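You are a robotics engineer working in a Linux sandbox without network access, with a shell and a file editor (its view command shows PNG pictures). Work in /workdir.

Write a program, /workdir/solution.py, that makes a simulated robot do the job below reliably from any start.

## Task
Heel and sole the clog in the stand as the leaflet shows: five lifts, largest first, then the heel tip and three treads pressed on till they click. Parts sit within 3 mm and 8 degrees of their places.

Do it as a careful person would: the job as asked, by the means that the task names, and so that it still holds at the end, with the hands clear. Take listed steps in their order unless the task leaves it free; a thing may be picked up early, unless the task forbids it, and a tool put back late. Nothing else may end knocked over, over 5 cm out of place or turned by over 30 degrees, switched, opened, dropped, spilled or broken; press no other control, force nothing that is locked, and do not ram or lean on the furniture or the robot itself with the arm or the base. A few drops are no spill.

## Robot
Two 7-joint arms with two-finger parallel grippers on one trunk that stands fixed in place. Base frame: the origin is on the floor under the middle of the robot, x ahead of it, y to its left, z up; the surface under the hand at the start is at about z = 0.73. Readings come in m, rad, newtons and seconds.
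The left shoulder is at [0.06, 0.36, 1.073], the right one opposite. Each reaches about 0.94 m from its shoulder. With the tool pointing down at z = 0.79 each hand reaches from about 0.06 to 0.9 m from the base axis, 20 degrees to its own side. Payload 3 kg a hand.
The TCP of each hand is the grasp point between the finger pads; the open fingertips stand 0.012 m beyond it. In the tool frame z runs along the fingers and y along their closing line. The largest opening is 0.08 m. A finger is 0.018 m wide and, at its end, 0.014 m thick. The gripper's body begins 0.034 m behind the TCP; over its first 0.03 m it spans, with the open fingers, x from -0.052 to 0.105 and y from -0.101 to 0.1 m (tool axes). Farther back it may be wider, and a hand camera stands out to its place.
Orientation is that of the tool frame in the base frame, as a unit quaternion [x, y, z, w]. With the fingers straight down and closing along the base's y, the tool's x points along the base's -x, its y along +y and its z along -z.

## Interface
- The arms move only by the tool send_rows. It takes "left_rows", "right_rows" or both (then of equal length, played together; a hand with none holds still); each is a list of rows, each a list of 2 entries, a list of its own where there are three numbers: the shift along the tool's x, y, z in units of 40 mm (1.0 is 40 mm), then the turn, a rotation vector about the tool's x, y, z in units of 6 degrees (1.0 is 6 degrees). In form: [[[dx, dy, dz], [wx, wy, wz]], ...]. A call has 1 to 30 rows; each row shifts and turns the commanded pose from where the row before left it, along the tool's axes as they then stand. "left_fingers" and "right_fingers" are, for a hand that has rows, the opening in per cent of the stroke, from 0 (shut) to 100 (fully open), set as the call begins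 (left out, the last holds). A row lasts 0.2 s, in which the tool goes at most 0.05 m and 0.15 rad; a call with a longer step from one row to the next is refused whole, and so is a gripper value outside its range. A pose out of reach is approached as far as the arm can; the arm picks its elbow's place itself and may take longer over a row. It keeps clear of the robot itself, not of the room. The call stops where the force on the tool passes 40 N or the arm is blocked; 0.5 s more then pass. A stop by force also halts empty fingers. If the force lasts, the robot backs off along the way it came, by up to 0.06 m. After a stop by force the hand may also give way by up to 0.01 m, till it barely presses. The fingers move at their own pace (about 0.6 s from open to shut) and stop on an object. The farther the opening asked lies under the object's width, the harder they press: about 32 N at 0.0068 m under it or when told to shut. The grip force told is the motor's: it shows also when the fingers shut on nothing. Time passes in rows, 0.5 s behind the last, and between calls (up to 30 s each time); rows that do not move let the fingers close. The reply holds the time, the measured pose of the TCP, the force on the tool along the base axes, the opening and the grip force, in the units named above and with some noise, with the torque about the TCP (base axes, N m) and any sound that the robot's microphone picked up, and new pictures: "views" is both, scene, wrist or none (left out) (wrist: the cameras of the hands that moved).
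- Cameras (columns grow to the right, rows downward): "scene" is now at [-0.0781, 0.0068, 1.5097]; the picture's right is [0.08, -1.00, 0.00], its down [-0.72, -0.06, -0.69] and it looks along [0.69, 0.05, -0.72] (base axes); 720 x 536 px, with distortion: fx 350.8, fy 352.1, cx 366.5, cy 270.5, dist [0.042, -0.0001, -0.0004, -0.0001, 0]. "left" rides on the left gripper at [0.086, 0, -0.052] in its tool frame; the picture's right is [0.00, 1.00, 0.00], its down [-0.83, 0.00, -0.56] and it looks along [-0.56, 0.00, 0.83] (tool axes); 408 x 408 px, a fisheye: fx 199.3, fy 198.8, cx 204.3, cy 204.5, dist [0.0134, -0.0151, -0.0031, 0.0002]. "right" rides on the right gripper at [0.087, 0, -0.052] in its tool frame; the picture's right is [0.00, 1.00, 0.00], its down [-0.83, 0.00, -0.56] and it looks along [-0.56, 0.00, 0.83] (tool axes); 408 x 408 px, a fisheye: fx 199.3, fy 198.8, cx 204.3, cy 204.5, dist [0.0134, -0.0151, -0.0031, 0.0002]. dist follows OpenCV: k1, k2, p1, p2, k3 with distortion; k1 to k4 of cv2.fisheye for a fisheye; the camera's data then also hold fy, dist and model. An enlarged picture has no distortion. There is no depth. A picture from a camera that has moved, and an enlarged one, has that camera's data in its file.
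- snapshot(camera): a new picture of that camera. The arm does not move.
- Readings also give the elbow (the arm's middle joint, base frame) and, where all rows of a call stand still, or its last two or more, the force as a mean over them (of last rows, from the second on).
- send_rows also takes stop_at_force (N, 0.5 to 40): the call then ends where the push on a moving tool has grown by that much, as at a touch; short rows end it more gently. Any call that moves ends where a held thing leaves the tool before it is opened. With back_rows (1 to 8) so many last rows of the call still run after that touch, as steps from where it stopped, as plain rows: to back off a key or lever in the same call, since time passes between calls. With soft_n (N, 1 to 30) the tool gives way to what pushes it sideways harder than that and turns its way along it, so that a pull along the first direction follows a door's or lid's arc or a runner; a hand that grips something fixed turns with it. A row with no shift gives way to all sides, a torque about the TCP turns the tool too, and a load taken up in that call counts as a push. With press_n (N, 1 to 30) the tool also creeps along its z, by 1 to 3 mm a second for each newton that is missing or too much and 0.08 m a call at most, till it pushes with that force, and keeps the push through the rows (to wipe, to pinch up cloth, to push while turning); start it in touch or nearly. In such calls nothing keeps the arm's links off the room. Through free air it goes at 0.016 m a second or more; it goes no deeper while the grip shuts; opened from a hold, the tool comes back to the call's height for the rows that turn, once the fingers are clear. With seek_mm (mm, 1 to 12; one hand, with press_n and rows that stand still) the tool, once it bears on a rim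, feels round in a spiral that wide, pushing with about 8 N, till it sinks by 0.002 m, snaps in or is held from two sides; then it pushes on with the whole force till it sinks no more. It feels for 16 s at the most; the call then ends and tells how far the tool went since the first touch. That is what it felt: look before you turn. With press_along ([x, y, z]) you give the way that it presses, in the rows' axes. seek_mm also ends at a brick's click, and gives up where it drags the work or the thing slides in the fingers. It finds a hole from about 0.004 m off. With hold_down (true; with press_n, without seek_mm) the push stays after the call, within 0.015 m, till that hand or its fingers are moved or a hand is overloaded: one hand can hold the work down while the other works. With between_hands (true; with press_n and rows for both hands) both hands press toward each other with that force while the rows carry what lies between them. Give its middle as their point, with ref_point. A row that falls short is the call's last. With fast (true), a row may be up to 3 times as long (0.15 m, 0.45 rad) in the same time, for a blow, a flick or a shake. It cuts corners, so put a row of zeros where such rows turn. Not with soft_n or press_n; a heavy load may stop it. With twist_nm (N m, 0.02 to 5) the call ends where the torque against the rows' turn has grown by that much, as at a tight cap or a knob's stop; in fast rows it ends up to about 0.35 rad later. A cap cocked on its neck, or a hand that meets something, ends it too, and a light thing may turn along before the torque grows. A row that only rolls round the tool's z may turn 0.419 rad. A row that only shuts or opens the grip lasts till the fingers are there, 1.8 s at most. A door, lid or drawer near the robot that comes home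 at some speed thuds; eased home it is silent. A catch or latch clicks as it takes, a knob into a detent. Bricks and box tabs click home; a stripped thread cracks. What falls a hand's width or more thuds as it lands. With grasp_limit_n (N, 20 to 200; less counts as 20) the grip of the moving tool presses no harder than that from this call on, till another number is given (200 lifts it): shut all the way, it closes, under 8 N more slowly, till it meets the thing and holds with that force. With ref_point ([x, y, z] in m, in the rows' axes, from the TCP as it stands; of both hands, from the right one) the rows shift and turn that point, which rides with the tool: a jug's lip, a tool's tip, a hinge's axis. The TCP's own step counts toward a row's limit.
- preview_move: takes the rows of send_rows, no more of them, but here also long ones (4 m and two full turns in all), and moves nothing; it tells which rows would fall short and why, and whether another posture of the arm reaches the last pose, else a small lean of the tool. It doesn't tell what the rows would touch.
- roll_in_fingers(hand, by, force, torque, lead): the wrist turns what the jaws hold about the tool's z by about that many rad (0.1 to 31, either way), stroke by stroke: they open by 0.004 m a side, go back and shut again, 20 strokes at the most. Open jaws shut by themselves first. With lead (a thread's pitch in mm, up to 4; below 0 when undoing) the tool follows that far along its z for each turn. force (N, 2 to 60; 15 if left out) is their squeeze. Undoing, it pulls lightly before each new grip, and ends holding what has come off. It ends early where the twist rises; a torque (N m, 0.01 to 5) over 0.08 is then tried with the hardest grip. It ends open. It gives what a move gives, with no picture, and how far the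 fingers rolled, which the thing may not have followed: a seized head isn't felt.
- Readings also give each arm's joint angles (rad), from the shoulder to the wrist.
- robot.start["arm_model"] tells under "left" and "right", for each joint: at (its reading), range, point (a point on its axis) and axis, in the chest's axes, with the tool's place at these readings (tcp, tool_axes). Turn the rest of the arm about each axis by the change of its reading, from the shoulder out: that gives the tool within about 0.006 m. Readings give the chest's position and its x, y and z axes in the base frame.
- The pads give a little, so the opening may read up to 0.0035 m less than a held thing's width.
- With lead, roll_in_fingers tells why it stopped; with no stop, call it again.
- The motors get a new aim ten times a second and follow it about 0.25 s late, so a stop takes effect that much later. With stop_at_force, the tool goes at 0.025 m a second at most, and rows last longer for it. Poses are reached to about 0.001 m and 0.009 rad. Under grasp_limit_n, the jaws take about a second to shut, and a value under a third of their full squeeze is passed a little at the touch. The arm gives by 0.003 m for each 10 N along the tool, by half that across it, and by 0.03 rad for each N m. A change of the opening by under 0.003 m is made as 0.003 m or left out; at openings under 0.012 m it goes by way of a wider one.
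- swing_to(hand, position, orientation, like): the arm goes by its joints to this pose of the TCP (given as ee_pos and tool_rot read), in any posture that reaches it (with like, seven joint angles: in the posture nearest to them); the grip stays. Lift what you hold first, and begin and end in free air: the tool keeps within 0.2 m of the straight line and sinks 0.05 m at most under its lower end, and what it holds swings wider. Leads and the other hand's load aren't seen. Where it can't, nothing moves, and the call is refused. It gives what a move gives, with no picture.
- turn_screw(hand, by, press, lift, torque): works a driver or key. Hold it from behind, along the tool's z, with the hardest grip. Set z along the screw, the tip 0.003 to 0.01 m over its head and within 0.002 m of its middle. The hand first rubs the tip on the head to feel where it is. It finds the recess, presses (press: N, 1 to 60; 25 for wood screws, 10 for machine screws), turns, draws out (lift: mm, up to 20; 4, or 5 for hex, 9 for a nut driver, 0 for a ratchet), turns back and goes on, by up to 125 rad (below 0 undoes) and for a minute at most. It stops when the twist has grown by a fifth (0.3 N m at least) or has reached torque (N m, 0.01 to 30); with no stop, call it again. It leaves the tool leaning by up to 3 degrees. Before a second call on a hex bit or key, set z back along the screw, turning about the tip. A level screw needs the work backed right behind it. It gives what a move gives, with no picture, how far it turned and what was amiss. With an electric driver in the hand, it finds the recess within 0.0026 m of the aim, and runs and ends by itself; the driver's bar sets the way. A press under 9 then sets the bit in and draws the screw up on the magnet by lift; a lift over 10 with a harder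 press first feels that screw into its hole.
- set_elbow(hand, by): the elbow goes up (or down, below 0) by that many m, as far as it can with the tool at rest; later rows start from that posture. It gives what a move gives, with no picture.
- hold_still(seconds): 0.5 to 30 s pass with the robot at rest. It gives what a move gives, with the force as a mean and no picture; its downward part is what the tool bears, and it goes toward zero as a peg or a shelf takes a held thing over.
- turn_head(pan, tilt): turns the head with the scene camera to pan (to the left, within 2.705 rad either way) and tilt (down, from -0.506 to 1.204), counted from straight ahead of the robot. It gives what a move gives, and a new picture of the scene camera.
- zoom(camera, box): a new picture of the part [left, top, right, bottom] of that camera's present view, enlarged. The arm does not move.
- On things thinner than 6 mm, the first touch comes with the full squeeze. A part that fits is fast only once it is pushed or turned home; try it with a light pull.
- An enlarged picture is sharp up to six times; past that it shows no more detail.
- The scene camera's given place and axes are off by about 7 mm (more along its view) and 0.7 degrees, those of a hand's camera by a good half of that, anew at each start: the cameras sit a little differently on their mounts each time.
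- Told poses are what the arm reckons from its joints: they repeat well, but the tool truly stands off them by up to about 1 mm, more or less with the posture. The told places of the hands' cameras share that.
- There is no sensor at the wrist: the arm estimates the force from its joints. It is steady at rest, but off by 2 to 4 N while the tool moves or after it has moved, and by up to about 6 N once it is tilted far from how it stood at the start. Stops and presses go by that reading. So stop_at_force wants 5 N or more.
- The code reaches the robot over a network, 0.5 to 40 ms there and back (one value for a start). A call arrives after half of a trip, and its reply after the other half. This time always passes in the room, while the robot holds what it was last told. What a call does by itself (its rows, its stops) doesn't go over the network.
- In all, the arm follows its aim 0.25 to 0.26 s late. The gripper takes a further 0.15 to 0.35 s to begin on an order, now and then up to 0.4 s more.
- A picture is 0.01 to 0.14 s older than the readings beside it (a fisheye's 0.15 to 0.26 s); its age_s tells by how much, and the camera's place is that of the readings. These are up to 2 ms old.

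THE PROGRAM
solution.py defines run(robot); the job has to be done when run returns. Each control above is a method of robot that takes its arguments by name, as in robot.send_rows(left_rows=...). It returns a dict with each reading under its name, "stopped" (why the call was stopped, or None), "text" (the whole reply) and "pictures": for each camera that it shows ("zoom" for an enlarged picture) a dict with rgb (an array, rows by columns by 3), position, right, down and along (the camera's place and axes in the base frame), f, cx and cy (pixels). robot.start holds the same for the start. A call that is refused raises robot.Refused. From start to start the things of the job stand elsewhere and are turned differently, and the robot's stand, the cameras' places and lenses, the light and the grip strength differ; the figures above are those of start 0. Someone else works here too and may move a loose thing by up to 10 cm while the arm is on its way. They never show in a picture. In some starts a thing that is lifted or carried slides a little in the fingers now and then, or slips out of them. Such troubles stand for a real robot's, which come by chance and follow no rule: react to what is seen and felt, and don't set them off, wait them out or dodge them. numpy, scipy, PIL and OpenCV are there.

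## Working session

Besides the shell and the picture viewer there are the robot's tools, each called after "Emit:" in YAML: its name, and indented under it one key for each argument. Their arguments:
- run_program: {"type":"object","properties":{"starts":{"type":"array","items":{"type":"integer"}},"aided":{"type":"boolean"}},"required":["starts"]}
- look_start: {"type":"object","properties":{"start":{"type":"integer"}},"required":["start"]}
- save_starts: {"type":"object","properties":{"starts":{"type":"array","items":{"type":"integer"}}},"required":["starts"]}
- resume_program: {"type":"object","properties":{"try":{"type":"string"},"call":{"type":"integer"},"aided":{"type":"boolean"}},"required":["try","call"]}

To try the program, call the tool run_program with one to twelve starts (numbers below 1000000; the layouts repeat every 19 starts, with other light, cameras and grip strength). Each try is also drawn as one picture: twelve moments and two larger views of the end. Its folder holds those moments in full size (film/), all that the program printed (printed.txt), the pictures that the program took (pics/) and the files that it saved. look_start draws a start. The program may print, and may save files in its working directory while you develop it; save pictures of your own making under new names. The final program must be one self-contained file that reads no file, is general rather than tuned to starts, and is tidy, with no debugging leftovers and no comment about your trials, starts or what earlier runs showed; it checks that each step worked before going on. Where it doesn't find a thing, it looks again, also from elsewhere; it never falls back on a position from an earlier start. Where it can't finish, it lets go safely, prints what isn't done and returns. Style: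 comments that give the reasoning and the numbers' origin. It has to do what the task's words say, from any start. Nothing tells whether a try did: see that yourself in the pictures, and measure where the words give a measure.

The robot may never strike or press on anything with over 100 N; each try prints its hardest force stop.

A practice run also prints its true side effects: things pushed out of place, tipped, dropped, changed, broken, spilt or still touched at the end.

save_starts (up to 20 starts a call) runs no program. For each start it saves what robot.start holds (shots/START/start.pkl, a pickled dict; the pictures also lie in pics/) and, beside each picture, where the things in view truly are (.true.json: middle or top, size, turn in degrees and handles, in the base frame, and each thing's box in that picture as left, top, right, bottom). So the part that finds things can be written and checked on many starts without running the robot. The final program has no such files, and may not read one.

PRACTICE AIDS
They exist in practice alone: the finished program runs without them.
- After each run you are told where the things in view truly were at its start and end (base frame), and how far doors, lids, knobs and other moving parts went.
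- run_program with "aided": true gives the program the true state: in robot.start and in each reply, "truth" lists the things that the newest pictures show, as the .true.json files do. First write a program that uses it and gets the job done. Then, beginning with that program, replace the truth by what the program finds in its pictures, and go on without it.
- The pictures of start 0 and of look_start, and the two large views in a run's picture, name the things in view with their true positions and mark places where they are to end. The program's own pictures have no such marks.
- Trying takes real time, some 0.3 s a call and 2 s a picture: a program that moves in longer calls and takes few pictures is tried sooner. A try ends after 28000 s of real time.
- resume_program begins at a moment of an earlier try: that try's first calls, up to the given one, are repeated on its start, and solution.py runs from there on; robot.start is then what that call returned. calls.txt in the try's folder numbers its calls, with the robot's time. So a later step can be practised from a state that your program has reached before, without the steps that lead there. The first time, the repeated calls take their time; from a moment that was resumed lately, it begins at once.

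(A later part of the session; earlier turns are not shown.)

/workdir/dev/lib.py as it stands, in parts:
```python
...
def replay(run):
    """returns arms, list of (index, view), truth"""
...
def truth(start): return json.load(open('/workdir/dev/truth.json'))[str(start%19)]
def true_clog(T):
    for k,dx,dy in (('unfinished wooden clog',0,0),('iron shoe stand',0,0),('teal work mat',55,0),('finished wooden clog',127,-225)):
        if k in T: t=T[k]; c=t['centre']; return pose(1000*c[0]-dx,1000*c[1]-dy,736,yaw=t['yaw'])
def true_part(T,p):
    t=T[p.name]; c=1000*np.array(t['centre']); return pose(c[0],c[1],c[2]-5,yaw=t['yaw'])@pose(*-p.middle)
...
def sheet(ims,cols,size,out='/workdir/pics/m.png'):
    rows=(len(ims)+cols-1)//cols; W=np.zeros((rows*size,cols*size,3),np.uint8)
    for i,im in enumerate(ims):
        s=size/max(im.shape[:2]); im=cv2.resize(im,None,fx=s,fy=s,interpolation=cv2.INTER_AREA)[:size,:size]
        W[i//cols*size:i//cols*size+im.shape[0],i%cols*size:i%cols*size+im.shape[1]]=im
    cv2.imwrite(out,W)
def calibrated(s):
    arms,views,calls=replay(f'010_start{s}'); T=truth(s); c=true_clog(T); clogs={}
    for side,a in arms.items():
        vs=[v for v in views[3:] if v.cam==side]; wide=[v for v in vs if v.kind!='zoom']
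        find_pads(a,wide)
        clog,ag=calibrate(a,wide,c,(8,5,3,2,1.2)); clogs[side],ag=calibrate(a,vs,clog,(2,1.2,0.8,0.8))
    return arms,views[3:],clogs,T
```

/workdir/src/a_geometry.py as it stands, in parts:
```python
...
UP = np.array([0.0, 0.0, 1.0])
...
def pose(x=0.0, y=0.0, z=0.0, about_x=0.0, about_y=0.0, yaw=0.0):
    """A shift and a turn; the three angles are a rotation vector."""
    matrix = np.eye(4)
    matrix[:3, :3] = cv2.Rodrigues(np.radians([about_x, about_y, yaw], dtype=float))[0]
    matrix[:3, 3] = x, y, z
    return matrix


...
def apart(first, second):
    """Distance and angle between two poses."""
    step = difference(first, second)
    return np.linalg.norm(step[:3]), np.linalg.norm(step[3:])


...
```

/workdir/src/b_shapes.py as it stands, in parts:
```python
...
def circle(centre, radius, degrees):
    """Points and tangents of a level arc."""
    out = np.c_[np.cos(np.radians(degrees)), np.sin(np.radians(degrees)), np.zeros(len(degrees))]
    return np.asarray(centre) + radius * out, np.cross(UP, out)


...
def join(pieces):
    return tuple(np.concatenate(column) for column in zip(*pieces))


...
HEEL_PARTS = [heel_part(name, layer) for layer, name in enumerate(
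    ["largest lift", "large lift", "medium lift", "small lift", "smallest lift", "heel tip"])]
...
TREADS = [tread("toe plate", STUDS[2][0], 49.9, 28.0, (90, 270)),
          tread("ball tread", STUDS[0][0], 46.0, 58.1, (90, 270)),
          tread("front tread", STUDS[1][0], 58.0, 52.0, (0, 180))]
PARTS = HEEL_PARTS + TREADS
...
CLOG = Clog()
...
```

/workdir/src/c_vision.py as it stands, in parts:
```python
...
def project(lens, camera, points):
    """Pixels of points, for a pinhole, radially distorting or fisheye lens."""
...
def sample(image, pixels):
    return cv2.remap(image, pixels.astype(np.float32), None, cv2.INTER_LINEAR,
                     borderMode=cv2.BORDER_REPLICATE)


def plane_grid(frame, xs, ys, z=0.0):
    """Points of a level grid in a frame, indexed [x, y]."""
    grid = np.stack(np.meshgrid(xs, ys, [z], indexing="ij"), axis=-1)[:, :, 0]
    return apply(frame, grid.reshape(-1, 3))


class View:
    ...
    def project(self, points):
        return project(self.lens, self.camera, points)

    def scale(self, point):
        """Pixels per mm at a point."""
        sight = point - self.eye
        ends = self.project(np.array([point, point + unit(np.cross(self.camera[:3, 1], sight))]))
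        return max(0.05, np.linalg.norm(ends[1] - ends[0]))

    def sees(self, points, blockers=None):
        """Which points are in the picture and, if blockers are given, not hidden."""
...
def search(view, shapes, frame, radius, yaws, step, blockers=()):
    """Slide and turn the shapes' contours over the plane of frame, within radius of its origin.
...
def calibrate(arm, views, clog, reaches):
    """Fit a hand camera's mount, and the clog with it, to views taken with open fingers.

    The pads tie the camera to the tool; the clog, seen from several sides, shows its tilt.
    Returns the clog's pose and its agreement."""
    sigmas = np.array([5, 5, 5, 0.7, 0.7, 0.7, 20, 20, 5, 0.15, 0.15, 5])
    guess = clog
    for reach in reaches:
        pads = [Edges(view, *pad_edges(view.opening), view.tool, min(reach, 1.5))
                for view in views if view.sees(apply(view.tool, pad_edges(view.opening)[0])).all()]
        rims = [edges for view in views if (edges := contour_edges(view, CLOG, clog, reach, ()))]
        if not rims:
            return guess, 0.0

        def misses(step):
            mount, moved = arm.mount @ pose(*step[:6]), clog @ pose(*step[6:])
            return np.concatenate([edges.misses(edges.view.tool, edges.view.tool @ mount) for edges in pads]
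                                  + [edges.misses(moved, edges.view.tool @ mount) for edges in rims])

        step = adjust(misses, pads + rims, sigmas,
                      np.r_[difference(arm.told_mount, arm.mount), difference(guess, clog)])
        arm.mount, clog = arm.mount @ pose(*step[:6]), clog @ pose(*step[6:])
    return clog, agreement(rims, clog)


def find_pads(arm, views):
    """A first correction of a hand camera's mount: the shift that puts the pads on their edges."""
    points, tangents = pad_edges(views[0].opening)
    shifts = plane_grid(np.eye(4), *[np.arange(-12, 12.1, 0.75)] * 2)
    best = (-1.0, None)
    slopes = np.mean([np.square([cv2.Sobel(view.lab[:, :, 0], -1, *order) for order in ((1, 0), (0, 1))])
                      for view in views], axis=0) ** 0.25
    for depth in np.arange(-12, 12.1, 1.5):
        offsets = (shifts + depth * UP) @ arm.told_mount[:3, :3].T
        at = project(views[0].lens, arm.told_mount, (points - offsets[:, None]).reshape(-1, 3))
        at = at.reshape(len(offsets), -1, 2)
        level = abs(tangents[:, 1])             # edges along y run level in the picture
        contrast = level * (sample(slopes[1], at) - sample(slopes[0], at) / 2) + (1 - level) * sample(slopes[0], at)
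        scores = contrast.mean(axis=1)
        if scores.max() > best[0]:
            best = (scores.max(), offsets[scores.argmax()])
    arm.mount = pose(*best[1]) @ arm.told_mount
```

View /workdir/pics/m.png

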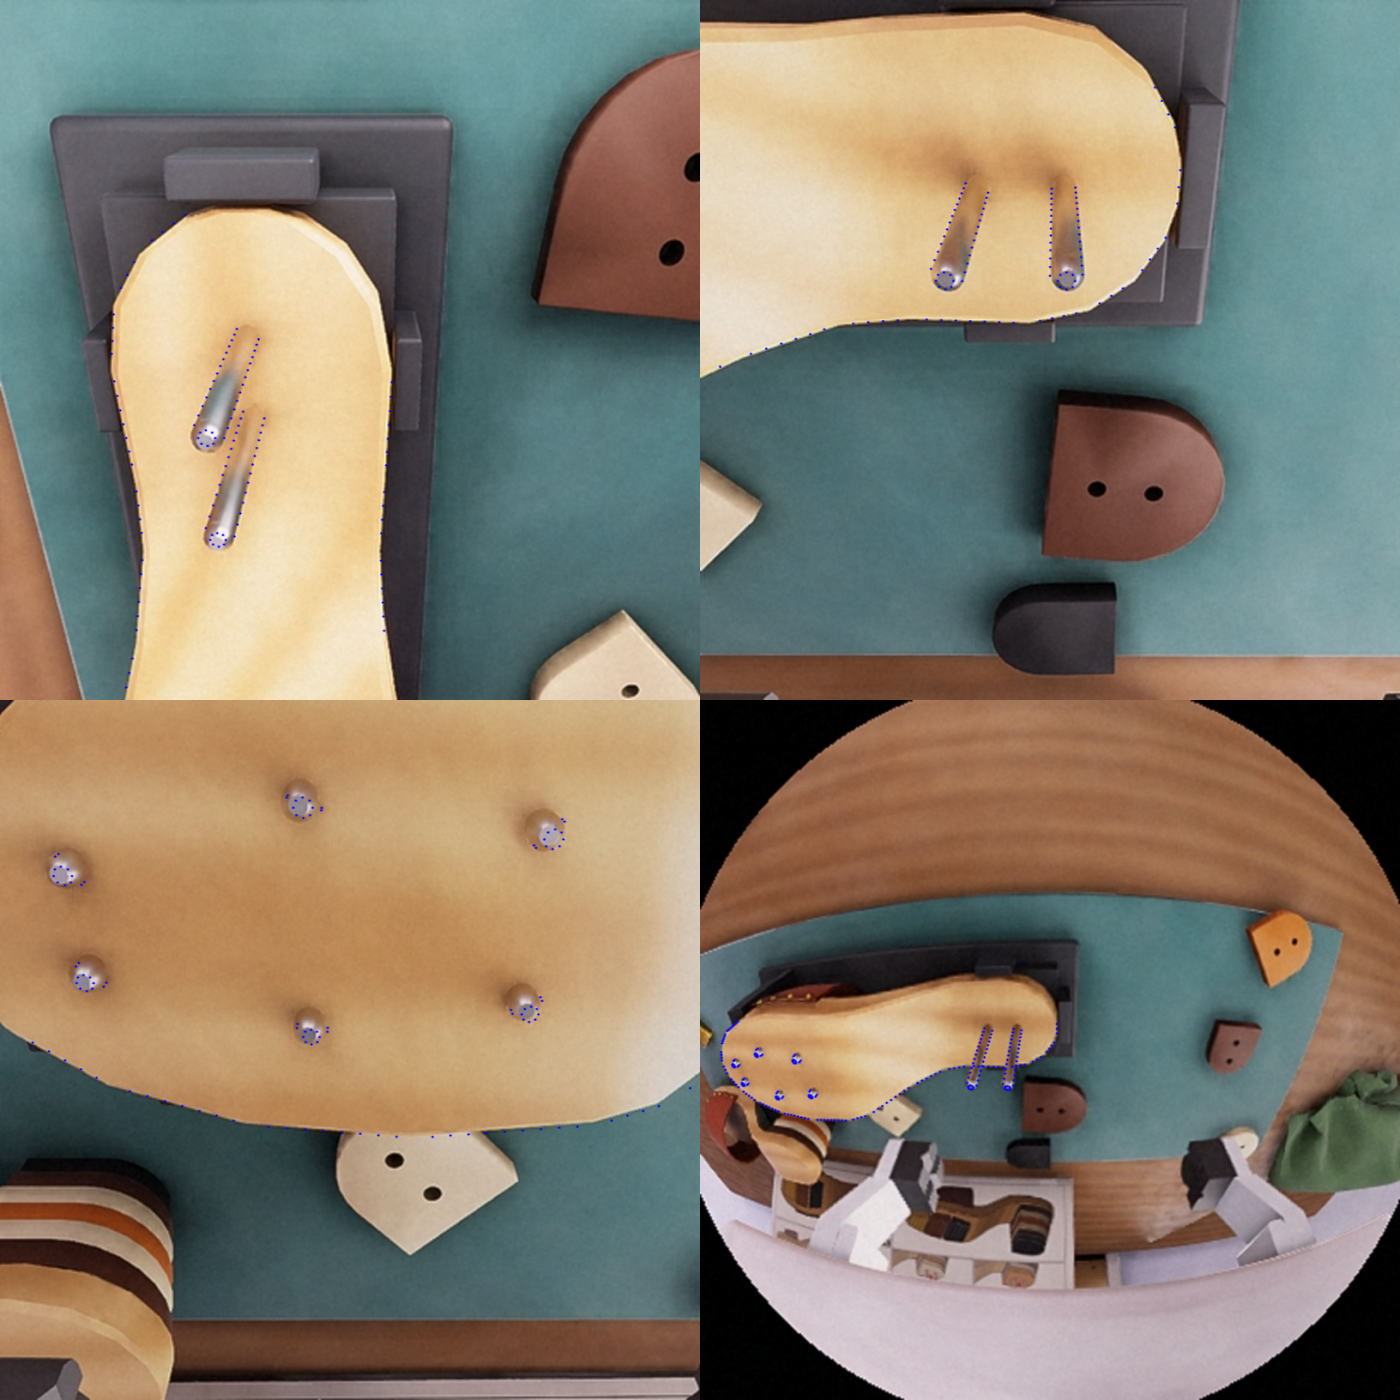

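```bash
cd /workdir && python3 - <<'EOF'
s=open('src/c_vision.py').read()
s=s.replace("for depth in np.arange(-12, 12.1, 1.5):","for depth in np.arange(-21, 21.1, 1.5):")
s=s.replace("sigmas = np.array([5, 5, 5, 0.7,","sigmas = np.array([5, 5, 8, 0.7,")
open('src/c_vision.py','w').write(s)
EOF
cat > dev/t2.py <<'EOF'
import sys; sys.path.insert(0,'/workdir/dev')
from lib import *
for s in map(int,sys.argv[1:]):
    arms,views,clogs,T=calibrated(s); clog=clogs['left']
    wide=[v for v in views if v.kind!='zoom']
    blockers=[(b,clog,2.0) for b in CLOG.body+CLOG.stand]
    t=time.time(); res=[]
    reps=[HEEL_PARTS[1],HEEL_PARTS[4],TREADS[0],TREADS[2]]
    n=0
    for p in plane_grid(clog,np.arange(-480,481,60),np.arange(-270,271,60),-2):
        ring=circle(p+5*UP,35,np.arange(0,360,30))[0]
        def worth(v):
            sight=v.eye-p
            return v.sees(ring,blockers).mean()**2*v.scale(p)*(sight[2]/np.linalg.norm(sight))**2
        ranked=sorted(((worth(v),i) for i,v in enumerate(wide)),reverse=True)[:2]
        for w,i in ranked:
            if w>0.1: res+=[r+(i,) for r in search(wide[i],reps,pose(*p),30,range(0,360,15),2.0,blockers)[:30]]; n+=1
    res.sort(key=lambda r:-r[0]); spots=[]
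    for r in res:
        if all(apart(r[2],q[2])[0]>25 for q in spots): spots.append(r)
        if len(spots)>=30: break
    out=[]
    for k,r in enumerate(spots):
        m=[p.name for p in PARTS if np.linalg.norm((true_part(T,p)-r[2])[:2,3])<15]
        out.append('%.2f%s'%(r[0],'*' if m else ''))
    print(s,n,'%.1fs'%(time.time()-t),sum('*' in o for o in out),' '.join(out[:20]))
EOF
python3 dev/t2.py 0 1 2 3 7 > /tmp/a & python3 dev/t2.py 8 10 11 14 17 > /tmp/b; wait; cat /tmp/a /tmp/b
```

```text
0 301 13.6s 9 0.80* 0.79* 0.79* 0.74* 0.72* 0.71* 0.68* 0.62* 0.58* 0.54 0.53 0.52 0.50 0.49 0.49 0.48 0.48 0.47 0.47 0.47
1 288 13.0s 9 0.84* 0.83* 0.78* 0.76* 0.74* 0.64* 0.63* 0.61* 0.55 0.50 0.50 0.50* 0.50 0.49 0.49 0.49 0.49 0.48 0.47 0.47
2 296 14.1s 9 0.81* 0.80* 0.77* 0.75* 0.72* 0.62* 0.61* 0.59* 0.56 0.55 0.53 0.53 0.53 0.52 0.51* 0.51 0.50 0.50 0.50 0.49
3 280 13.7s 9 0.82* 0.82* 0.79* 0.79* 0.75* 0.70* 0.68* 0.63* 0.54 0.53 0.52 0.51 0.51 0.51 0.50 0.50 0.50* 0.50 0.50 0.49
7 291 14.7s 9 0.82* 0.81* 0.81* 0.76* 0.71* 0.70* 0.65* 0.62* 0.55 0.53 0.52 0.52* 0.50 0.50 0.50 0.50 0.50 0.49 0.49 0.49
8 295 13.2s 9 0.85* 0.81* 0.79* 0.79* 0.75* 0.72* 0.61* 0.60* 0.54* 0.53 0.52 0.51 0.50 0.49 0.49 0.48 0.48 0.48 0.47 0.47
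10 250 11.3s 9 0.80* 0.77* 0.77* 0.71* 0.68* 0.63* 0.60* 0.59* 0.57 0.56 0.55 0.54 0.53 0.52 0.51 0.51 0.50 0.50 0.50 0.50
11 303 14.2s 9 0.84* 0.81* 0.80* 0.73* 0.71* 0.68* 0.66* 0.59* 0.55* 0.51 0.51 0.51 0.50 0.49 0.48 0.48 0.48 0.47 0.47 0.47
14 278 13.5s 9 0.85* 0.84* 0.80* 0.78* 0.77* 0.67* 0.58* 0.58* 0.52 0.50 0.50 0.49 0.48 0.47 0.47 0.47 0.47 0.47 0.46 0.46*
17 275 14.3s 8 0.85* 0.81* 0.79* 0.77* 0.73* 0.70* 0.67* 0.60* 0.52 0.52 0.51 0.49 0.49 0.49 0.49 0.48 0.48 0.47 0.47 0.47
```

```bash
cd /workdir && python3 - <<'EOF'
import sys; sys.path.insert(0,'/workdir/dev')
from lib import *
ims=[]
for s in (1,2,3,7,8,11,14,17):
    arms,views,calls=replay(f'010_start{s}'); T=truth(s); clog=true_clog(T)
    wide=[v for v in views[3:] if v.kind!='zoom']
    blockers=[(b,clog,2.0) for b in CLOG.body+CLOG.stand]
    for part in TREADS[1:]:
        p=true_part(T,part)[:3,3]; ring=circle(p+5*UP,35,np.arange(0,360,30))[0]
        def worth(v):
            sight=v.eye-p
            return v.sees(ring,blockers).mean()**2*v.scale(p)*(sight[2]/np.linalg.norm(sight))**2
        for v in sorted(wide,key=worth)[::-1][:2]:
            ax=np.arange(-60,60,.6); g=plane_grid(pose(*p),ax,ax,5)
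            im=sample(v.lens['rgb'][:,:,::-1].copy(),v.project(g).reshape(200,200,2))
            cv2.putText(im,f"{s} t{T[part.name]['tilt']} w{worth(v):.2f}",(2,12),0,.4,(0,255,255)); ims.append(im)
sheet(ims,8,180)
EOF
```

```text
(no output)
```

View /workdir/pics/m.png

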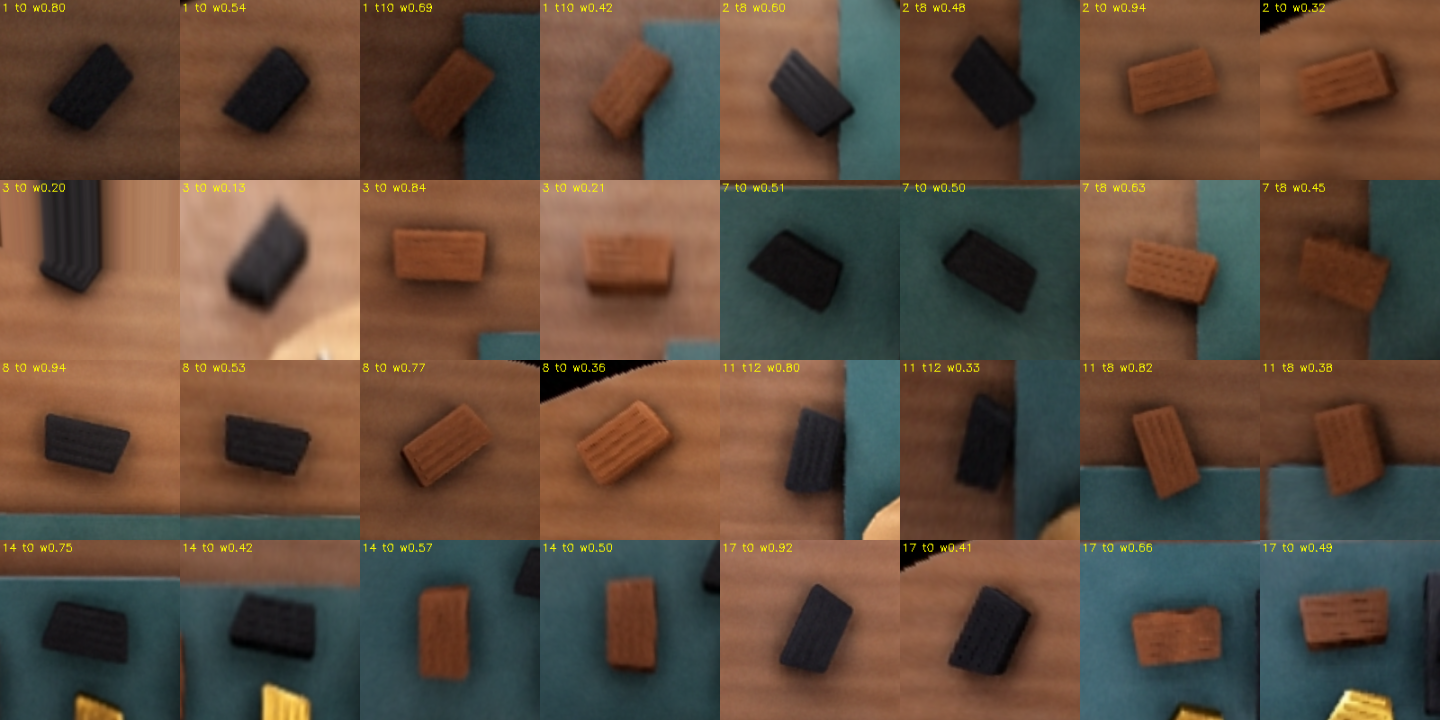

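```bash
cd /workdir && python3 - <<'EOF'
import sys; sys.path.insert(0,'/workdir/dev')
from lib import *
ims=[]
for s in (3,14):
    arms,views,calls=replay(f'010_start{s}'); T=truth(s); clog=true_clog(T)
    wide=[v for v in views[3:] if v.kind!='zoom']
    xs,ys=np.arange(-250,400,3.),np.arange(-600,700,3.)
    g=plane_grid(pose(*clog[:3,3]),xs,ys,-3); loc=g-clog[:3,3]-[55,0,0]
    onmat=((abs(loc[:,0])<130)&(abs(loc[:,1])<360)).reshape(len(xs),len(ys))
    for v in [wide[i] for i in (0,3,9)]:
        seen=v.sees(g,()).reshape(onmat.shape)
        lab=sample(v.lab,v.project(g).reshape(*onmat.shape,2))
        ch=lab[...,1:]/(lab[...,:1]+16)
        m=np.median(ch[onmat&seen],axis=0); t=np.median(ch[~onmat&seen&(loc[:,0]<130).reshape(onmat.shape)],axis=0)
        print(m,t)
        d=np.linalg.norm(ch-np.where(onmat[...,None],m,t),axis=2)/np.linalg.norm(m-t)
        im=sample(v.lens['rgb'][:,:,::-1].copy(),v.project(g).reshape(*onmat.shape,2)); im[~seen]=0
        dd=cv2.applyColorMap(np.clip(d*255/0.6,0,255).astype(np.uint8),cv2.COLORMAP_JET); dd[~seen]=0
        ims.append(np.vstack([im[::-1,::-1],dd[::-1,::-1]]))
sheet(ims,3,434)
EOF
```

```text
[-0.15 -0.08] [0.25 0.38]
[-0.13 -0.07] [0.27 0.36]
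[-0.08 -0.  ] [0.23 0.38]
[-0.14 -0.09] [0.25 0.39]
[-0.15 -0.08] [0.25 0.36]
[-0.11 -0.06] [0.27 0.37]
```

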